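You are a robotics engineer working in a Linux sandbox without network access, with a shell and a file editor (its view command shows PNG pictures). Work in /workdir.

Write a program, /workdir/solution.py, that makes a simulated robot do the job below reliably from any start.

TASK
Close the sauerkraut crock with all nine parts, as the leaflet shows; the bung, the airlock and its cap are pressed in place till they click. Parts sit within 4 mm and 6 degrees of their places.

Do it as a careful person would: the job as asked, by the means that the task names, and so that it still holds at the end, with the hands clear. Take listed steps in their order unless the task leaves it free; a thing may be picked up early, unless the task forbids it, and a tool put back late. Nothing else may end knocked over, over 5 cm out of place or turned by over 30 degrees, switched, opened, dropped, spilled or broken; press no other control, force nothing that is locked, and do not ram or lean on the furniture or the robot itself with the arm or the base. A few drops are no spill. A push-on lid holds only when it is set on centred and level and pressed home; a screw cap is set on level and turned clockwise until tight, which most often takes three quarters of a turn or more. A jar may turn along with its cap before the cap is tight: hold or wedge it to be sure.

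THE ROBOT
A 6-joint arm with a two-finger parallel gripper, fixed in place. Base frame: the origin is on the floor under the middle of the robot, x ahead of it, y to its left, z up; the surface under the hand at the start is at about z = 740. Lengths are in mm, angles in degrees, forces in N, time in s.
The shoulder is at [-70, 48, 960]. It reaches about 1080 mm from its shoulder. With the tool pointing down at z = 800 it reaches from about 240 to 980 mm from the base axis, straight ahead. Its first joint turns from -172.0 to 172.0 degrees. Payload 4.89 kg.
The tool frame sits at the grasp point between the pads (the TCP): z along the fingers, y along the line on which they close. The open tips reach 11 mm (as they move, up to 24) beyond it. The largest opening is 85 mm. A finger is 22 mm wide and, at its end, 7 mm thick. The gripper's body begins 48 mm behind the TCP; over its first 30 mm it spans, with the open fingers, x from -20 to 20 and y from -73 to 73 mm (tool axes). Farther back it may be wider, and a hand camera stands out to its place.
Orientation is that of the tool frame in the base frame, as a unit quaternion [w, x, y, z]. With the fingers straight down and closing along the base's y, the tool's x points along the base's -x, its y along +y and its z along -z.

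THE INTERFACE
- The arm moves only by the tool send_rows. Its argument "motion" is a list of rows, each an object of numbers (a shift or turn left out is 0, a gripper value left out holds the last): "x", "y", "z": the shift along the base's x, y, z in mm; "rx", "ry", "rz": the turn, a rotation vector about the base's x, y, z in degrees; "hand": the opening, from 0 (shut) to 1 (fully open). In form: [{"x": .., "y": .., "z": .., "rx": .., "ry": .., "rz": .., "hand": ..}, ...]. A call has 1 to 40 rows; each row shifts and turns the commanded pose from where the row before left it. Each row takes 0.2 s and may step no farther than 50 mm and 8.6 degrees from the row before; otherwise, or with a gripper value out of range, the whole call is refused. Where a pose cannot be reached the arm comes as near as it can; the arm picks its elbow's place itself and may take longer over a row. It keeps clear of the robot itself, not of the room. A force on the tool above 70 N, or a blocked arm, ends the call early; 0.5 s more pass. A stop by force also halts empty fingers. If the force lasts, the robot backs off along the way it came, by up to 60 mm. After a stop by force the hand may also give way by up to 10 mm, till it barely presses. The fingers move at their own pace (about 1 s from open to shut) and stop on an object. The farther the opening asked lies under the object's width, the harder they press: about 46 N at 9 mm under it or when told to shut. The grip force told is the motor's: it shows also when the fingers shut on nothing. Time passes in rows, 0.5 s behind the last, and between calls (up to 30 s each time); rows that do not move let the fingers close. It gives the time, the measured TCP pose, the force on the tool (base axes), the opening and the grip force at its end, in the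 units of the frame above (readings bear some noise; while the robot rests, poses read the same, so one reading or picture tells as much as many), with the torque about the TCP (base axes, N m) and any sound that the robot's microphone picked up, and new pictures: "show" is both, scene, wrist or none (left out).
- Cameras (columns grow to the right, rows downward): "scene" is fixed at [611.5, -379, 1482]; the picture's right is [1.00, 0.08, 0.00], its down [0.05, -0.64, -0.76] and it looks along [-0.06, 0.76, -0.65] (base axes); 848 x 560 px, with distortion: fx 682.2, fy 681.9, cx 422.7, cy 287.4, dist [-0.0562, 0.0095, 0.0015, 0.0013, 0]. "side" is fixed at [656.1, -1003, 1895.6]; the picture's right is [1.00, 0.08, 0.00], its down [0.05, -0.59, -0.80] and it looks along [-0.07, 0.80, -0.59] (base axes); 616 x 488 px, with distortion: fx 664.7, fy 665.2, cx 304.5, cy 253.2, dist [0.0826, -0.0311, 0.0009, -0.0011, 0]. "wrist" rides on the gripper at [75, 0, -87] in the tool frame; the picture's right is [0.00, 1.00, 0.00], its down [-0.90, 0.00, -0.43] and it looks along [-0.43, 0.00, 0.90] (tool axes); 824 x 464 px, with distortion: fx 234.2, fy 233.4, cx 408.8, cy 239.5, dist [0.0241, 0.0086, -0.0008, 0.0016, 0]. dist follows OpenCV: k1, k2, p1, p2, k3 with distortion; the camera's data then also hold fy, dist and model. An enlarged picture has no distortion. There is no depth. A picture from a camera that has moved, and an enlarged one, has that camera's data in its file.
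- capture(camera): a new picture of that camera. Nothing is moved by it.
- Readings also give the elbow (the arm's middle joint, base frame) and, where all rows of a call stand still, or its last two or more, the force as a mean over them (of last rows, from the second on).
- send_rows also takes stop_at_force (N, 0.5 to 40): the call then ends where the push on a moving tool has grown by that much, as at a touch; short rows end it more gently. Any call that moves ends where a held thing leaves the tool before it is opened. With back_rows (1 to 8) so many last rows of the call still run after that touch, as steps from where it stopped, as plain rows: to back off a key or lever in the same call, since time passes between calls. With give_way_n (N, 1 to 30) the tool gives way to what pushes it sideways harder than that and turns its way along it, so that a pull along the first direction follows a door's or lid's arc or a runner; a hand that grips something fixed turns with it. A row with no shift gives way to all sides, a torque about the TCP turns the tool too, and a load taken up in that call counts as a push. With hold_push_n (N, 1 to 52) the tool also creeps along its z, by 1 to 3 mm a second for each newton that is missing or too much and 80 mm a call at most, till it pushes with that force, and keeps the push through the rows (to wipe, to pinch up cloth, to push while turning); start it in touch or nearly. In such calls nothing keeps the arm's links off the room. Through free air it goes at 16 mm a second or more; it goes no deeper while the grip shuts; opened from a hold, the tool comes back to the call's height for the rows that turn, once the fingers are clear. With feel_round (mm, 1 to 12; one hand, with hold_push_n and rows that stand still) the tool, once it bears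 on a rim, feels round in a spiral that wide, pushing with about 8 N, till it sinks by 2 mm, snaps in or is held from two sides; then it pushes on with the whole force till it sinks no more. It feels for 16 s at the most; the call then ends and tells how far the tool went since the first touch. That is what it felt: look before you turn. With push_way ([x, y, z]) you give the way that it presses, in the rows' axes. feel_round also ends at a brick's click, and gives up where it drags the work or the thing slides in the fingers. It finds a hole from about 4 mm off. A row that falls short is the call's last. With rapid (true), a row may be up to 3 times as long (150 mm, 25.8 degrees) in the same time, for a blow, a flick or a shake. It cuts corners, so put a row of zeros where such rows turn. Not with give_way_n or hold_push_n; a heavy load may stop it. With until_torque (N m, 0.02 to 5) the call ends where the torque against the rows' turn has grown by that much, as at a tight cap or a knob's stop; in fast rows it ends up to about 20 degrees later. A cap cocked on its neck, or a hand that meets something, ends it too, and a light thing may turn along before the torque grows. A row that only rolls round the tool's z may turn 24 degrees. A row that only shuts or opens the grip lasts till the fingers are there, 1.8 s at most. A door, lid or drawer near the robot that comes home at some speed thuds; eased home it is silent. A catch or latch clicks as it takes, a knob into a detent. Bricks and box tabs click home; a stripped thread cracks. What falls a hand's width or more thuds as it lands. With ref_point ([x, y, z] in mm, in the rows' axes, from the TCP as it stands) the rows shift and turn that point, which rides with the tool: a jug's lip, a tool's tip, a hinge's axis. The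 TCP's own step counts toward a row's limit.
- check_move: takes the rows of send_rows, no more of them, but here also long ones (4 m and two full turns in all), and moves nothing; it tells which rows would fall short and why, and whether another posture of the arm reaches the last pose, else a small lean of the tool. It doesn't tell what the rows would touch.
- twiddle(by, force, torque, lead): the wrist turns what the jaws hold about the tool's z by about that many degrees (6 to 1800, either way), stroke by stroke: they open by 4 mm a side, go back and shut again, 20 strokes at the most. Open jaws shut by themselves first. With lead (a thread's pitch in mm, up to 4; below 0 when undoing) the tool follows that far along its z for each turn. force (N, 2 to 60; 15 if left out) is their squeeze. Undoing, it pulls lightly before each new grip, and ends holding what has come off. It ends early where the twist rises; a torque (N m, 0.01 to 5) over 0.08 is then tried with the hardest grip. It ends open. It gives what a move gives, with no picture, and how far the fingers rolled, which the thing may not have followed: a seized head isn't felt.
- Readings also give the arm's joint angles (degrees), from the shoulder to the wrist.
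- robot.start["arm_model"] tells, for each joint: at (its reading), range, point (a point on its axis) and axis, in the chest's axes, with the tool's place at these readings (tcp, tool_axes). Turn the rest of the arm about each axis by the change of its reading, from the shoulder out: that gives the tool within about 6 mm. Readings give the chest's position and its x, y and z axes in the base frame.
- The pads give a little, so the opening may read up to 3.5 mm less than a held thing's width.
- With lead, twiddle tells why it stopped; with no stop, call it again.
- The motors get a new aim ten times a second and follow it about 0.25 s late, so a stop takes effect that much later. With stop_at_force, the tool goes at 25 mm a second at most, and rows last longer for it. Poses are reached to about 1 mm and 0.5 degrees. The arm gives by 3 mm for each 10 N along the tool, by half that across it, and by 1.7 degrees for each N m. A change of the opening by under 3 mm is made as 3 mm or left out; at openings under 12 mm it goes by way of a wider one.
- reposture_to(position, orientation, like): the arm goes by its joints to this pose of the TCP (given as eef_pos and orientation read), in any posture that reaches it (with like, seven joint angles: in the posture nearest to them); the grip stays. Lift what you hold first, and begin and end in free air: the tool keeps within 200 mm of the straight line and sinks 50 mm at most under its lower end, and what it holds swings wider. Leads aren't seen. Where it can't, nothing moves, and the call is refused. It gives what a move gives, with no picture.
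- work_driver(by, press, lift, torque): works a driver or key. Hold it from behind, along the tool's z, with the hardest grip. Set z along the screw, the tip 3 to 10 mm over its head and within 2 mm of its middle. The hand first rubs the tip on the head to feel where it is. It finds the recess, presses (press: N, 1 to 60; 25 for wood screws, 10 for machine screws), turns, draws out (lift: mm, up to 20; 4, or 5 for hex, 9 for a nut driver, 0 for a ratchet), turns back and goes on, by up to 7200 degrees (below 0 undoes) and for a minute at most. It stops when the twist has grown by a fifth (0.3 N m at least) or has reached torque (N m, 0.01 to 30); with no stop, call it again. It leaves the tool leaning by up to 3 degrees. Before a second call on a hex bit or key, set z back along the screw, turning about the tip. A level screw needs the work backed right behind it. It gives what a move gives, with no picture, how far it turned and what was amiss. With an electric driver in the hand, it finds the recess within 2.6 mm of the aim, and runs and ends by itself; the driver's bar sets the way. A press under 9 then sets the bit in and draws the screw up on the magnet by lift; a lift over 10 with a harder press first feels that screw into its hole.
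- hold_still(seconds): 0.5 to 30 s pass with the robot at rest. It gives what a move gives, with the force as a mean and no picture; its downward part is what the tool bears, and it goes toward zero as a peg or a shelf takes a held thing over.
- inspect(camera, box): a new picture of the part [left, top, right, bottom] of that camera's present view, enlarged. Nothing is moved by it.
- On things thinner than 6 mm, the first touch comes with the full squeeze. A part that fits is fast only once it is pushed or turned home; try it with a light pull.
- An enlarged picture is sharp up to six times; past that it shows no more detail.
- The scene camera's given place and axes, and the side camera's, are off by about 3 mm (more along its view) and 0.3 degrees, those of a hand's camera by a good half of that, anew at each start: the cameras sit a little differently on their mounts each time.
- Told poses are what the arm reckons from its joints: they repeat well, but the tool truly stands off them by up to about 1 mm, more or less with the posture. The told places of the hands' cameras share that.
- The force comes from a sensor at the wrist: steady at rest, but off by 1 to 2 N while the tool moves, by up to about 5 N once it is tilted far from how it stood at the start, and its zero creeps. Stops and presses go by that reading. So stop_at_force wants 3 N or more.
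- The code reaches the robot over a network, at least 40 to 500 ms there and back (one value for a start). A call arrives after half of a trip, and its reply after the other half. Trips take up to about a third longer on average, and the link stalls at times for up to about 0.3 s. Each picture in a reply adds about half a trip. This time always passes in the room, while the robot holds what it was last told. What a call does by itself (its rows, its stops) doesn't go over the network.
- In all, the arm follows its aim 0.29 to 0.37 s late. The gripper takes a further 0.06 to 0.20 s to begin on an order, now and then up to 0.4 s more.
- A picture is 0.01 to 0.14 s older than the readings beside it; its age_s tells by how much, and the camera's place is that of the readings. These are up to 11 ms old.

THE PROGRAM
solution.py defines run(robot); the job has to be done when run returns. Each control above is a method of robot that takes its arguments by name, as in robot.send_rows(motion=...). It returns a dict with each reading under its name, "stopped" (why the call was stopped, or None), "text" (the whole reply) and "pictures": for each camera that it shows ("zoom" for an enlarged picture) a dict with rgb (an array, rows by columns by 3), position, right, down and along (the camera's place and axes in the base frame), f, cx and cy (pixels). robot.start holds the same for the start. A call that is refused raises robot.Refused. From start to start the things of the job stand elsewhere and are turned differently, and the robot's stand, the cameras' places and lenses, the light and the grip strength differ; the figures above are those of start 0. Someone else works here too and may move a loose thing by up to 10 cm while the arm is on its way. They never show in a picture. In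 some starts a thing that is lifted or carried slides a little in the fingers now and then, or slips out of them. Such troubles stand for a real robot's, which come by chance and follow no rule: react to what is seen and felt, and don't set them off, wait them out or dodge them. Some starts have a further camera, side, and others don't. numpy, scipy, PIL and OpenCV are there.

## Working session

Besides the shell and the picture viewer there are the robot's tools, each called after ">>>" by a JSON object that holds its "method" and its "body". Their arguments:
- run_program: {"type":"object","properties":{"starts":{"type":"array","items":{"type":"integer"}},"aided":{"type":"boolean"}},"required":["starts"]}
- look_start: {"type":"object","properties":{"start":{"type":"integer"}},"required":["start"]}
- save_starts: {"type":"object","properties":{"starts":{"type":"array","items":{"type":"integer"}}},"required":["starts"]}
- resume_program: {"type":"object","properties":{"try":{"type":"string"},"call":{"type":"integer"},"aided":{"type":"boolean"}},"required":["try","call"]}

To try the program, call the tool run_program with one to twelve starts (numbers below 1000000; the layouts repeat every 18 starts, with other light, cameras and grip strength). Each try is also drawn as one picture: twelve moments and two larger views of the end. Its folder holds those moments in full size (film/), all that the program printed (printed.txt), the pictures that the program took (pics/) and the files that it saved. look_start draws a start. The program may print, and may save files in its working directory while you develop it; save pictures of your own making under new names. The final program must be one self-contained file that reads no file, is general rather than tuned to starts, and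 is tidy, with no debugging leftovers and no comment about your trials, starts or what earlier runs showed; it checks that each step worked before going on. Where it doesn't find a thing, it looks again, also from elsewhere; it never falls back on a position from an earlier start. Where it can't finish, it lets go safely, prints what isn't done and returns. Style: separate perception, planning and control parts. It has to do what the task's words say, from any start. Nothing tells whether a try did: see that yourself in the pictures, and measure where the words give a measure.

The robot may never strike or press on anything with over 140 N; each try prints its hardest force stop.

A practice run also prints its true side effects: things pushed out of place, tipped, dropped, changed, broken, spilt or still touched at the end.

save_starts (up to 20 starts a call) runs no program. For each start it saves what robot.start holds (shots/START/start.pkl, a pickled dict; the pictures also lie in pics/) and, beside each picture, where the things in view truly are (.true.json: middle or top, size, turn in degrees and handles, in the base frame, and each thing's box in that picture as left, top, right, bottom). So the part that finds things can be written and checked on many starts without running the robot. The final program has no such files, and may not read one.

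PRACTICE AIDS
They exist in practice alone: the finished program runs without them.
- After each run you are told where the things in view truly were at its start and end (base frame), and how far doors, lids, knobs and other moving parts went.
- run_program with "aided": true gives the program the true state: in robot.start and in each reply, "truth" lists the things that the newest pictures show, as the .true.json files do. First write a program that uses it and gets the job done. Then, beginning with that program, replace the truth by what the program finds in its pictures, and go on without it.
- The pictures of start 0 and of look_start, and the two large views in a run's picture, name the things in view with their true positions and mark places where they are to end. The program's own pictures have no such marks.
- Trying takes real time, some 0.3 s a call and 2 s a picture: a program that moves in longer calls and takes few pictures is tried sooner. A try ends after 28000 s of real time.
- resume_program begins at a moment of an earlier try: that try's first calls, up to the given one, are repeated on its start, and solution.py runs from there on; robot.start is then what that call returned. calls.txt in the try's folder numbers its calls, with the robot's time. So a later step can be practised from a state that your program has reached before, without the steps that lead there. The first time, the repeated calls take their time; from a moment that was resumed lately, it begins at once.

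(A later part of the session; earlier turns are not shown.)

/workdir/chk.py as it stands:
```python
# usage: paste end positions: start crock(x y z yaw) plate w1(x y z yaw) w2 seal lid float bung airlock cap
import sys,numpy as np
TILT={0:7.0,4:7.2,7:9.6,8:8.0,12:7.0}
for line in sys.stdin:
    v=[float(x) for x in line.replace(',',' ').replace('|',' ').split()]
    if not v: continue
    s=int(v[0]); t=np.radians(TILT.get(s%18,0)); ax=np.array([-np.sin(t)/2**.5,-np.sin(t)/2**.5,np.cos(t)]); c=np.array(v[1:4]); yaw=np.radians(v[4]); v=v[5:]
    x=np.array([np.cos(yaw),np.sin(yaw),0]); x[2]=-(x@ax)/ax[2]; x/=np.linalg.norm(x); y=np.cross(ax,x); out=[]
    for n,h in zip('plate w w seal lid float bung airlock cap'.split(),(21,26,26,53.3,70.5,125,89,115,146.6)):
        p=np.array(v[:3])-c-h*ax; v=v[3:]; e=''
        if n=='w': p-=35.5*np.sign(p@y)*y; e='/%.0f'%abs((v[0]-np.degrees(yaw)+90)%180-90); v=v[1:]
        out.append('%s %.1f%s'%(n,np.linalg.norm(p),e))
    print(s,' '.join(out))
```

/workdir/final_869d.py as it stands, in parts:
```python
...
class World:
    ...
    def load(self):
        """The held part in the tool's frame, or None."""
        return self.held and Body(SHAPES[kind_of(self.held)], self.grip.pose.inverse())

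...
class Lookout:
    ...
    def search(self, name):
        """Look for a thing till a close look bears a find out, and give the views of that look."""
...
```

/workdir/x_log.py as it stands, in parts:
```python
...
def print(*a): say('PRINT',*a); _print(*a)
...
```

View /workdir/runs/068_start170/film.png

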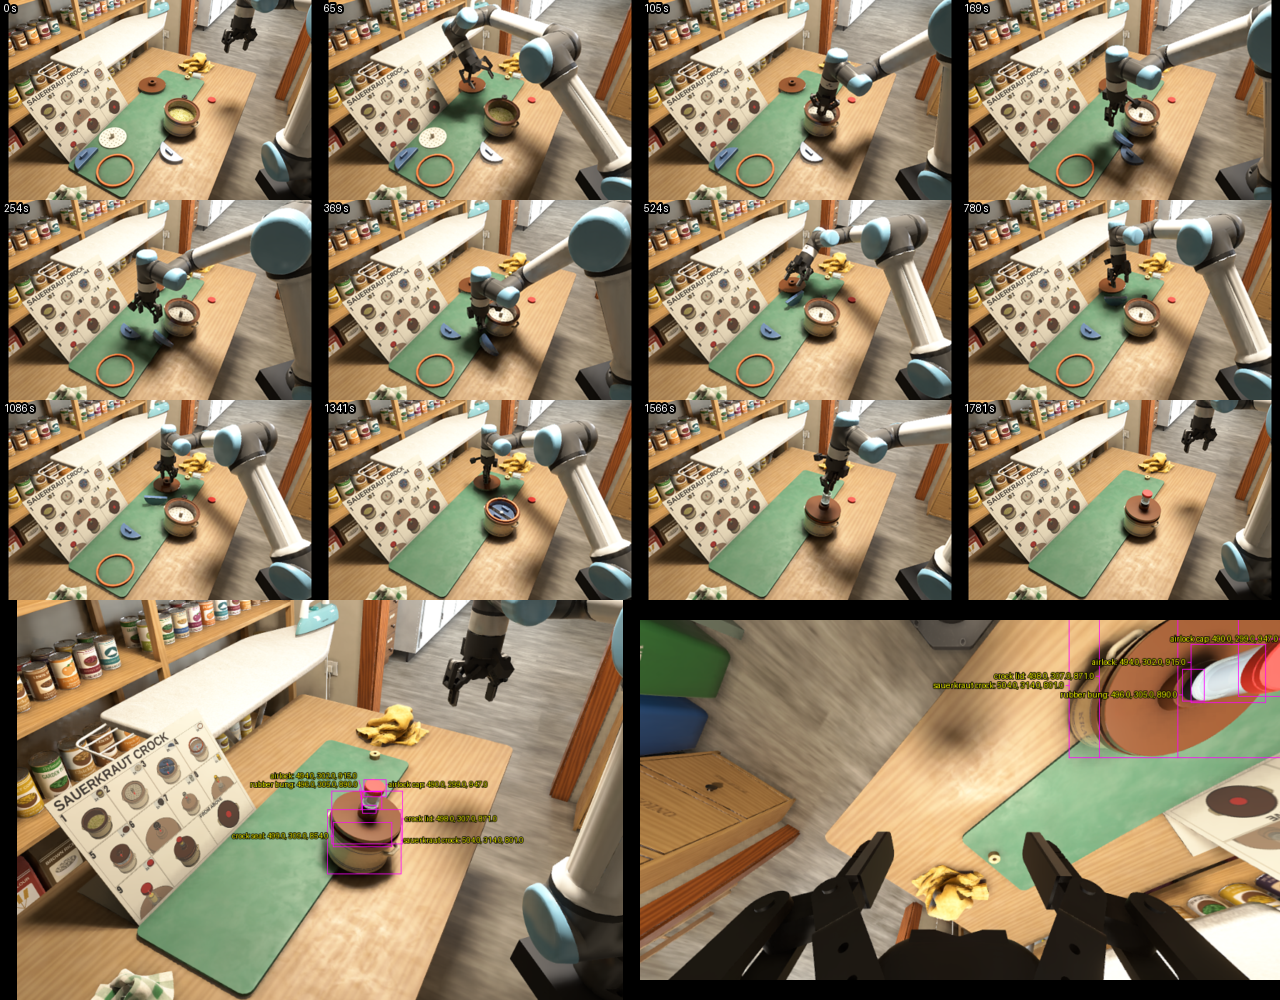

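```bash
cd /workdir && export OMP_NUM_THREADS=1 && cat > t36.py <<'E'
# contact time per phase against downhill creep of plate and weights (world frame)
import pickle,glob,sys,numpy as np,re
TILT={0:7.0,4:7.2,7:9.6,8:8.0,12:7.0}
d=np.array([-1,-1,0])/2**.5
for r in sorted(sum((glob.glob(f'runs/{a}_*') for a in sys.argv[1:]),[])):
    s=int(r.split('start')[1])
    if s%18 not in TILT: continue
    L=pickle.load(open(r+'/log.pkl','rb'))
    tr=[(v['call'],np.mean([np.array(x['centre'])@d for x in v['truth'] if x['name']=='half-moon weight'])-[np.array(x['centre'])@d for x in v['truth'] if x['name']=='sauerkraut crock'][0]) for v in L['views'] if v['truth'] and sum(x['name']=='half-moon weight' for x in v['truth'])==2 and any(x['name']=='sauerkraut crock' for x in v['truth'])]
    ph=[]; ctx=None; t0=None; last=None
    for l in open(r+'/log.txt'):
        w=l.split('[')[0].split()
        if not l.startswith(' ') and w and w[0] in('put','press_home','take','study'): ctx=' '.join(w)
        m=re.search(r'#(\d+) t(\S+) rows \d+ \[(.*?)\]',l)
        if m and ctx and ctx.split()[0] in('put','press_home') and ctx.split()[1] in('seal','lid','bung','airlock','float','cap'):
            c,t,dz=int(m[1]),float(m[2]),float(m[3].split()[2])
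            if 'TOUCH' in l and t0 is None: t0=(c,t-0.8)
            if t0 and dz>12:
                a=[v for k,v in tr if k<t0[0]]; b=[v for k,v in tr if k>c]
                ph.append((ctx.replace('press_home','P').replace('put ',''),last-t0[1],b[0]-a[-1] if a and b else np.nan)); t0=None
            last=t
    print(r[5:],' '.join('%s %.0fs:%.1f'%p for p in ph),'| total %.0fs %.1f'%(sum(p[1] for p in ph),np.nansum([p[2] for p in ph])))
E
python3 t36.py 062 065 068; sed -n '/^put bung/,/^install float/p' runs/068_start116/log.txt | grep -v "fit" | grep -v "^see\|^line\|^fetch\|^study\|^confirm\|^transfer" | cut -c1-135 | sed 's/rows//; s/{.stop_at_force.: 4}//' | awk '/TOUCH/{p=1} p{print} /hand 85/{p=0}'
```

```text
062_start144 seal 3s:0.0 lid 10s:0.0 bung 10s:0.7 P bung 57s:1.4 airlock 23s:-0.4 P airlock 35s:0.7 cap 4s:0.4 P cap 45s:0.7 | total 187s 3.5
062_start148 seal 2s:0.0 lid 2s:0.0 bung 10s:0.4 P bung 55s:1.8 airlock 8s:0.4 P airlock 40s:1.1 cap 13s:0.4 P cap 29s:0.0 | total 158s 3.9
062_start151 seal 2s:0.0 lid 2s:0.4 bung 13s:-0.0 P bung 56s:2.8 airlock 21s:0.7 P airlock 37s:1.4 cap 2s:0.0 P cap 24s:-1.4 | total 157s 3.9
062_start152 seal 2s:1.8 lid 2s:0.0 bung 11s:0.4 P bung 31s:0.7 airlock 26s:1.1 P airlock 54s:-0.0 cap 4s:0.0 P cap 26s:0.0 | total 157s 3.9
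062_start156 seal 2s:0.0 lid 2s:0.0 bung 9s:1.1 P bung 37s:1.4 airlock 17s:0.0 P airlock 50s:1.8 cap 2s:0.0 P cap 34s:1.1 | total 154s 5.3
065_start126 lid 3s:0.0 bung 13s:1.1 P bung 21s:0.4 airlock 23s:1.1 P airlock 20s:0.4 cap 11s:1.1 P cap 17s:0.0 | total 107s 3.9
065_start130 lid 2s:0.0 bung 14s:0.4 P bung 44s:1.8 airlock 22s:0.0 P airlock 12s:0.0 cap 8s:0.0 P cap 14s:0.4 | total 116s 2.5
065_start134 lid 2s:0.0 bung 11s:0.7 P bung 45s:1.4 airlock 22s:0.0 P airlock 11s:0.0 cap 4s:0.0 P cap 11s:0.4 | total 107s 2.5
065_start144 lid 3s:0.4 bung 12s:0.0 P bung 46s:1.1 airlock 3s:0.7 P airlock 13s:0.0 cap 3s:0.4 P cap 17s:0.0 | total 95s 2.5
065_start148 lid 2s:0.7 bung 9s:0.0 P bung 35s:1.4 airlock 8s:0.0 P airlock 12s:0.7 cap 2s:0.0 P cap 10s:0.4 | total 78s 3.2
065_start151 lid 5s:0.7 bung 13s:0.4 P bung 42s:2.1 airlock 7s:0.7 P airlock 13s:0.0 cap 2s:0.0 P cap 9s:0.4 | total 92s 4.2
065_start152 seal 3s:0.0 lid 3s:0.0 bung 11s:0.0 P bung 16s:0.4 airlock 11s:0.7 P airlock 20s:0.7 cap 4s:0.0 P cap 11s:0.7 | total 78s 2.5
065_start156 lid 2s:0.0 bung 9s:1.1 P bung 24s:0.4 airlock 19s:0.7 P airlock 17s:0.4 cap 4s:0.0 P cap 11s:0.4 | total 87s 2.8
068_start116 lid 3s:0.0 bung 14s:2.1 P bung 52s:1.8 airlock 21s:0.7 P airlock 14s:0.4 cap 4s:0.0 P cap 15s:0.7 | total 124s 5.7
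068_start170 lid 2s:0.0 bung 11s:1.1 P bung 39s:1.4 airlock 19s:0.4 P airlock 17s:1.1 cap 12s:0.0 P cap 10s:-0.4 | total 111s 3.5
068_start188 lid 2s:0.0 bung 10s:0.0 P bung 37s:1.4 airlock 8s:0.0 P airlock 17s:1.1 cap 2s:0.4 P cap 14s:0.0 | total 89s 2.8
068_start98 lid 2s:0.0 bung 12s:1.1 P bung 34s:0.7 airlock 23s:0.4 P airlock 15s:0.4 cap 2s:0.0 P cap 16s:0.4 | total 106s 2.8
   #195 t407.3  26 [  2.7   2.4 -25.6]   -> [493.8 304.4 925.2] F [-0.2 -0.6  0.2] w 28.80 33.80 TOUCH 
   #196 t409.6  6 [ 0.2  0.2 -2.5]   -> [492.9 303.5 924.1] F [-3.1 -3.7  5. ] w 28.80 33.30  
   #197 t411.7  6 [-0.1 -0.1 -2.5]   -> [493.1 303.6 923.3] F [-3.9 -4.5  8. ] w 28.80 33.80  
   #198 t414.0  6 [-0.1 -0.1 -2.6]   -> [493.1 303.8 922. ] F [-4.8 -4.9 12.2] w 28.80 33.00  
   #199 t416.1  6 [-0.2 -0.1 -2.6]   -> [492.9 303.4 920. ] F [-2.1 -2.  12. ] w 28.80 33.30  
   #200 t417.9  4 [-0.6 -0.5  4.5]   -> [492.9 303.4 920. ] F [-0.1 -1.1  3.1] w 28.80 33.10  
   #201 t419.5  3 [-0.1 -0.2  1.4]   -> [492.2 303.5 920.1] F [ 1.8 -0.5 -1.2] w 28.80 33.10  
   #202 t421.0  2 [0. 0. 0.] hand 39.0  -> [492.2 303.3 921.4] F [ 0.7 -0.7 -0.1] w 39.10 0.20  
   #203 t422.8  4 [-1.5 -1.5 17.9]   -> [491.  302.2 938.4] F [ 0.1 -0.3  0.3] w 39.10 0.20  
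   #204 t424.8  5 [-4.2 -4.5 48.8]   -> [486.4 297.5 988.1] F [ 0.  -0.8  0.3] w 39.10 0.10  
   #205 t426.8  2 [0. 0. 0.] hand 85.0  -> [486.4 297.5 988.1] F [ 0.1 -0.8 -0.1] w 85.20 0.10  
   #212 t443.1  15 [  1.1   1.3 -14.1]   -> [491.2 302.1 933.3] F [0.4 0.3 1. ] w 10.00 0.10 TOUCH 
   #213 t445.2  6 [ 0.3  0.3 -2.5]   -> [491.2 302.1 933.2] F [-0.5 -0.4  5.1] w 10.00 0.00  
   #214 t447.3  6 [ 0.2  0.3 -2.5]   -> [491.2 302.5 933. ] F [-1.6 -2.6 12.4] w 10.00 0.00  
   #215 t451.7  17 [ 0.1 -0.2 -1.4]   -> [491.5 302.4 932.9] F [-1.9 -1.3 15. ] w 10.00 0.00  
   #216 t456.1  17 [-0.1  0.  -1.4]   -> [492.  302.2 932.6] F [-2.1 -1.  17.2] w 10.00 0.10  
   #217 t460.5  17 [-0.4  0.2 -1.4]   -> [492.3 302.4 932.2] F [-0.4 -0.6 21.3] w 10.00 0.00  
   #218 t464.9  17 [-0.3  0.2 -1.4]   -> [492.4 302.7 932. ] F [ 0.8 -0.4 23.8] w 10.00 0.00  
   #219 t469.3  17 [-0.1  0.1 -1.4]   -> [492.7 302.9 931.6] F [ 0.7 -0.4 25.9] w 10.00 0.00  
   #220 t473.6  17 [-0.3  0.  -1.4]   -> [492.9 303.1 931.4] F [-0.2 -0.8 28.6] w 10.00 0.10  
   #221 t478.0  17 [-0.5 -0.1 -1.5]   -> [492.8 303.1 931.2] F [ 0.8 -0.8 31.1] w 10.00 1.00  
   #222 t482.4  17 [-0.2 -0.  -1.4]   -> [492.8 303.2 930.9] F [ 0.4 -1.2 33.7] w 10.00 0.00  
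   #223 t486.7  17 [-0.2 -0.1 -1.4]   -> [492.8 303.3 930.6] F [-0.1 -1.5 36.2] w 10.00 0.00  
   #224 t491.1  17 [-0.3 -0.1 -1.5]   -> [490.9 302.1 927. ] F [-1.2 -3.5 32.6] w 10.00 0.20  {'heard': 'snap'}
   #225 t493.1  5 [-1.  -1.2 11.8]   -> [489.1 301.9 927.2] F [2.8 0.8 4.4] w 10.00 0.10  
   #226 t494.6  3 [ 0.1 -0.   1.9]   -> [488.3 301.8 927. ] F [ 1.   0.2 -0.6] w 10.00 0.00  
   #227 t496.4  4 [-0.6 -1.6 17.9]   -> [487.4 299.5 946. ] F [ 0.4  0.4 -1. ] w 10.00 0.10  
   #228 t498.1  4 [-0.7 -2.  27.6]   -> [486.5 297.9 973.3] F [ 0.3  0.1 -0.7] w 10.00 0.10  
   #229 t500.5  2 [0. 0. 0.] hand 85.0  -> [486.5 297.9 973.3] F [ 0.5  0.2 -0.9] w 84.80 0.00  
   #252 t555.6  35 [  4.1   2.8 -34. ]   -> [506.5 318.1 931.9] F [-2.5 -0.5 -3.1] w 34.80 26.50 TOUCH 
   #253 t557.9  6 [ 0.2  0.3 -2.5]   -> [506.6 318.9 929.9] F [-1.7 -1.9 -2.6] w 34.80 26.80  
   #254 t560.0  6 [ 0.3  0.1 -2.5]   -> [507.5 318.9 927.2] F [-2.3 -0.7 -3. ] w 34.80 26.40  
   #255 t562.2  6 [ 0.3  0.3 -2.5]   -> [507.3 319.  925.2] F [-2.3 -1.  -2.5] w 34.80 27.00  
   #256 t564.3  6 [ 0.3  0.2 -2.5]   -> [507.8 319.1 922.3] F [-2.6 -0.8 -2.7] w 34.80 27.70  
   #257 t566.5  6 [ 0.2  0.2 -2.5]   -> [507.6 319.3 921.6] F [-2.  -2.3  2.6] w 34.80 26.40  
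   #258 t568.6  6 [ 0.4  0.1 -2.5]   -> [507.7 319.  921.4] F [-3.4 -1.6  8.2] w 34.80 27.10  
   #259 t570.9  6 [ 0.1  0.1 -1. ]   -> [507.7 319.2 921.2] F [-3.1 -2.8 11.3] w 34.80 26.80  
   #260 t572.6  4 [-0.5 -0.6  5.5]   -> [507.6 319.1 921.7] F [-2.5 -1.5 -0.9] w 34.80 26.40  
   #261 t574.2  3 [-0.1 -0.2  1.3]   -> [507.7 319.4 922.9] F [-2.2 -1.3 -2.8] w 34.80 26.40  
   #262 t575.9  2 [0. 0. 0.] hand 45.0  -> [507.7 319.4 922.9] F [-2.2 -1.2 -2.6] w 44.90 0.00  
   #263 t577.5  3 [-1.9 -1.8 17.8]   -> [505.9 316.7 940.8] F [-2.1 -0.8 -3. ] w 44.90 0.00  
   #264 t579.7  6 [-6.7 -5.3 59.8]   -> [ 498.8  311.7 1000.5] F [-2.4 -0.9 -3. ] w 44.90 0.10  
   #265 t581.9  2 [0. 0. 0.] hand 85.0  -> [ 498.8  311.7 1000.4] F [-2.4 -0.9 -3.1] w 84.80 0.10  
   #271 t595.5  14 [  1.4   1.1 -13.8]   -> [485.5 298.7 973.7] F [ 0.8 -1.1  1.4] w 24.40 0.10 TOUCH 
   #272 t597.7  6 [ 0.3  0.1 -2.5]   -> [485.5 298.7 973.5] F [ 0.1 -1.1  6.9] w 24.40 0.80  
   #273 t599.8  6 [ 0.3  0.2 -2.5]   -> [486.2 298.7 973.5] F [-1.3 -1.6 12.4] w 24.40 0.10  
   #274 t602.0  6 [-0.2  0.2 -2.5]   -> [486.1 298.7 973.3] F [-1.7 -1.7 16.6] w 24.40 0.80  
   #275 t604.1  6 [-0.1  0.2 -2.5]   -> [486.2 298.7 972.2] F [-3.  -2.1 20.9] w 24.80 1.70  {'heard': 'snap'}
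   #276 t605.9  4 [-1.  -0.8  7.8]   -> [485.3 298.2 972.4] F [1.7 0.4 3.4] w 24.40 0.60  
   #277 t607.5  3 [ 0.  -0.1  1.6]   -> [485.3 298.1 972.5] F [ 0.9 -0.8  1. ] w 24.40 0.10  
   #278 t609.0  3 [-0.  -0.2  0.8]   -> [485.3 297.9 973.8] F [ 0.9 -0.6  0.1] w 24.40 0.10  
   #279 t610.6  3 [-1.9 -1.7 17.8]   -> [483.4 295.8 991.2] F [ 0.5 -0.7 -0.6] w 24.40 0.10  
   #280 t612.4  4 [-2.1 -1.5 21. ]   -> [ 480.8  294.2 1012.7] F [ 0.5 -0.6  0. ] w 24.40 0.10  
   #281 t614.6  2 [0. 0. 0.] hand 85.0  -> [ 480.8  294.2 1012.7] F [ 0.8 -0.6  0.1] w 85.20 0.00  
```

```bash
cd /workdir && md5sum solution.py final_869d.py
```

```text
869dcbc50d6ab2122f137d3bfe6f819e  solution.py
869dcbc50d6ab2122f137d3bfe6f819e  final_869d.py
```

>>> {"method": "run_program", "body": {"starts": [147,149,150,153]}}

```text
start 147: the program ran to its end; ended at 630 s after 349 calls; force stops 0; side effects: none; picture: runs/069_start147/film.png
truly, at the start (base frame, mm): sauerkraut crock middle [597.0, 550.0, 804.0], turned 87.0 degrees; press plate middle [515.0, 769.0, 770.0], turned -45.0 degrees; half-moon weight middle [363.0, 550.0, 762.0], turned -134.0 degrees; half-moon weight middle [437.0, 897.0, 769.0], turned -45.0 degrees; crock seal middle [343.0, 781.0, 757.0], turned -45.0 degrees; crock lid middle [896.0, 373.0, 770.0], turned -68.0 degrees; airlock float middle [687.0, 391.0, 769.0], turned -106.0 degrees; rubber bung middle [820.0, 262.0, 764.0], turned 139.0 degrees; airlock middle [763.0, 126.0, 758.0], turned 67.0 degrees; airlock cap middle [622.0, 303.0, 746.0], turned 33.0 degrees
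truly, at the end (base frame, mm): sauerkraut crock middle [597.0, 550.0, 804.0], turned 87.0 degrees; press plate middle [597.0, 550.0, 825.0], turned -55.0 degrees; half-moon weight middle [562.0, 553.0, 830.0], turned 87.0 degrees; half-moon weight middle [631.0, 549.0, 830.0], turned -94.0 degrees; crock seal middle [597.0, 551.0, 857.0], turned -66.0 degrees; crock lid middle [598.0, 550.0, 874.0], turned 25.0 degrees; airlock float middle [596.0, 549.0, 929.0], turned -165.0 degrees; rubber bung middle [598.0, 550.0, 893.0], turned 137.0 degrees; airlock middle [598.0, 550.0, 919.0], turned 48.0 degrees; airlock cap middle [598.0, 550.0, 951.0], turned 28.0 degrees
The crock is closed.

start 149: the program ran to its end; ended at 686 s after 353 calls; force stops 0; side effects: none; picture: runs/069_start149/film.png
truly, at the start (base frame, mm): sauerkraut crock middle [531.0, 473.0, 804.0], turned -29.0 degrees; press plate middle [479.0, 734.0, 770.0], turned -45.0 degrees; half-moon weight middle [384.0, 617.0, 769.0], turned -45.0 degrees; half-moon weight middle [401.0, 861.0, 769.0], turned -45.0 degrees; crock seal middle [307.0, 746.0, 757.0], turned -45.0 degrees; crock lid middle [871.0, 449.0, 770.0], turned -16.0 degrees; airlock float middle [667.0, 191.0, 757.0], turned -13.0 degrees; rubber bung middle [644.0, 255.0, 752.0], turned -147.0 degrees; airlock middle [707.0, 350.0, 770.0], turned 5.0 degrees; airlock cap middle [616.0, 111.0, 746.0], turned 23.0 degrees
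truly, at the end (base frame, mm): sauerkraut crock middle [531.0, 474.0, 804.0], turned -29.0 degrees; press plate middle [531.0, 473.0, 825.0], turned -38.0 degrees; half-moon weight middle [547.0, 504.0, 830.0], turned -28.0 degrees; half-moon weight middle [514.0, 442.0, 830.0], turned 151.0 degrees; crock seal middle [531.0, 474.0, 857.0], turned -61.0 degrees; crock lid middle [531.0, 473.0, 874.0], turned -30.0 degrees; airlock float middle [530.0, 473.0, 929.0], turned -40.0 degrees; rubber bung middle [531.0, 473.0, 893.0], turned -164.0 degrees; airlock middle [531.0, 473.0, 919.0], turned 12.0 degrees; airlock cap middle [531.0, 473.0, 951.0], turned 20.0 degrees
The crock is closed.

start 150: the program ran to its end; ended at 742 s after 362 calls; force stops 0; side effects: none; picture: runs/069_start150/film.png
truly, at the start (base frame, mm): sauerkraut crock middle [558.0, 443.0, 804.0], turned -45.0 degrees; press plate middle [479.0, 663.0, 770.0], turned -45.0 degrees; half-moon weight middle [486.0, 282.0, 761.0], turned 98.0 degrees; half-moon weight middle [401.0, 791.0, 769.0], turned -45.0 degrees; crock seal middle [307.0, 675.0, 757.0], turned -45.0 degrees; crock lid middle [891.0, 379.0, 768.0], turned -54.0 degrees; airlock float middle [696.0, 311.0, 769.0], turned 86.0 degrees; rubber bung middle [651.0, 279.0, 764.0], turned -97.0 degrees; airlock middle [528.0, 209.0, 758.0], turned -5.0 degrees; airlock cap middle [675.0, 46.0, 746.0], turned -3.0 degrees
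truly, at the end (base frame, mm): sauerkraut crock middle [558.0, 444.0, 804.0], turned -45.0 degrees; press plate middle [558.0, 443.0, 825.0], turned -40.0 degrees; half-moon weight middle [533.0, 418.0, 830.0], turned 135.0 degrees; half-moon weight middle [582.0, 469.0, 830.0], turned -45.0 degrees; crock seal middle [557.0, 445.0, 857.0], turned -101.0 degrees; crock lid middle [558.0, 443.0, 874.0], turned -44.0 degrees; airlock float middle [558.0, 443.0, 929.0], turned 57.0 degrees; rubber bung middle [558.0, 443.0, 893.0], turned -108.0 degrees; airlock middle [558.0, 443.0, 919.0], turned -26.0 degrees; airlock cap middle [558.0, 443.0, 951.0], turned 5.0 degrees
The crock is closed.

start 153: the program ran to its end; ended at 748 s after 356 calls; force stops 0; side effects: none; picture: runs/069_start153/film.png
truly, at the start (base frame, mm): sauerkraut crock middle [639.0, 424.0, 804.0], turned -139.0 degrees; press plate middle [550.0, 734.0, 770.0], turned -45.0 degrees; half-moon weight middle [441.0, 540.0, 768.0], turned -125.0 degrees; half-moon weight middle [472.0, 861.0, 769.0], turned -45.0 degrees; crock seal middle [378.0, 746.0, 757.0], turned -45.0 degrees; crock lid middle [815.0, 539.0, 770.0], turned -45.0 degrees; airlock float middle [832.0, 133.0, 757.0], turned 147.0 degrees; rubber bung middle [706.0, 237.0, 752.0], turned 97.0 degrees; airlock middle [867.0, 183.0, 770.0], turned -118.0 degrees; airlock cap middle [780.0, 195.0, 754.0], turned 162.0 degrees
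truly, at the end (base frame, mm): sauerkraut crock middle [638.0, 424.0, 804.0], turned -139.0 degrees; press plate middle [638.0, 423.0, 825.0], turned -42.0 degrees; half-moon weight middle [616.0, 451.0, 830.0], turned 40.0 degrees; half-moon weight middle [660.0, 397.0, 830.0], turned -139.0 degrees; crock seal middle [639.0, 424.0, 857.0], turned -89.0 degrees; crock lid middle [638.0, 423.0, 874.0], turned 24.0 degrees; airlock float middle [639.0, 423.0, 929.0], turned 178.0 degrees; rubber bung middle [638.0, 423.0, 893.0], turned 149.0 degrees; airlock middle [638.0, 423.0, 919.0], turned -40.0 degrees; airlock cap middle [638.0, 423.0, 951.0], turned -86.0 degrees
The crock is closed.
```

```bash
cd /workdir && md5sum solution.py runs/069_start153/solution.py && python3 chk.py <<'E'
147, 597 550 804 87 | 597 550 825 | 562 553 830 87 | 631 549 830 -94 | 597 551 857 | 598 550 874 | 596 549 929 | 598 550 893 | 598 550 919 | 598 550 951
149, 531 474 804 -29 | 531 473 825 | 547 504 830 -28 | 514 442 830 151 | 531 474 857 | 531 473 874 | 530 473 929 | 531 473 893 | 531 473 919 | 531 473 951
150, 558 444 804 -45 | 558 443 825 | 533 418 830 135 | 582 469 830 -45 | 557 445 857 | 558 443 874 | 558 443 929 | 558 443 893 | 558 443 919 | 558 443 951
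153, 638 424 804 -139 | 638 423 825 | 616 451 830 40 | 660 397 830 -139 | 639 424 857 | 638 423 874 | 639 423 929 | 638 423 893 | 638 423 919 | 638 423 951
E
echo "slips:"; grep -c "held thing left" runs/06[679]*/printed.txt | grep -v ":0"; echo "retries:"; grep -l "didn't close\|met something\|doesn't go in" runs/06[679]*/printed.txt | wc -l
```

```text
869dcbc50d6ab2122f137d3bfe6f819e  solution.py
869dcbc50d6ab2122f137d3bfe6f819e  runs/069_start153/solution.py
147 plate 0.0 w 1.2/0 w 1.7/1 seal 1.0 lid 1.1 float 1.4 bung 1.0 airlock 1.0 cap 1.1
149 plate 1.0 w 1.6/1 w 1.0/0 seal 0.3 lid 1.1 float 1.4 bung 1.0 airlock 1.0 cap 1.1
150 plate 1.0 w 0.9/0 w 1.1/0 seal 1.4 lid 1.1 float 1.0 bung 1.0 airlock 1.0 cap 1.1
153 plate 1.0 w 1.3/1 w 1.3/0 seal 1.0 lid 1.1 float 1.4 bung 1.0 airlock 1.0 cap 1.1
slips:
runs/066_start137/printed.txt:4
runs/066_start166/printed.txt:2
runs/067_start142/printed.txt:1
runs/067_start143/printed.txt:1
runs/067_start188/printed.txt:1
retries:
7
```

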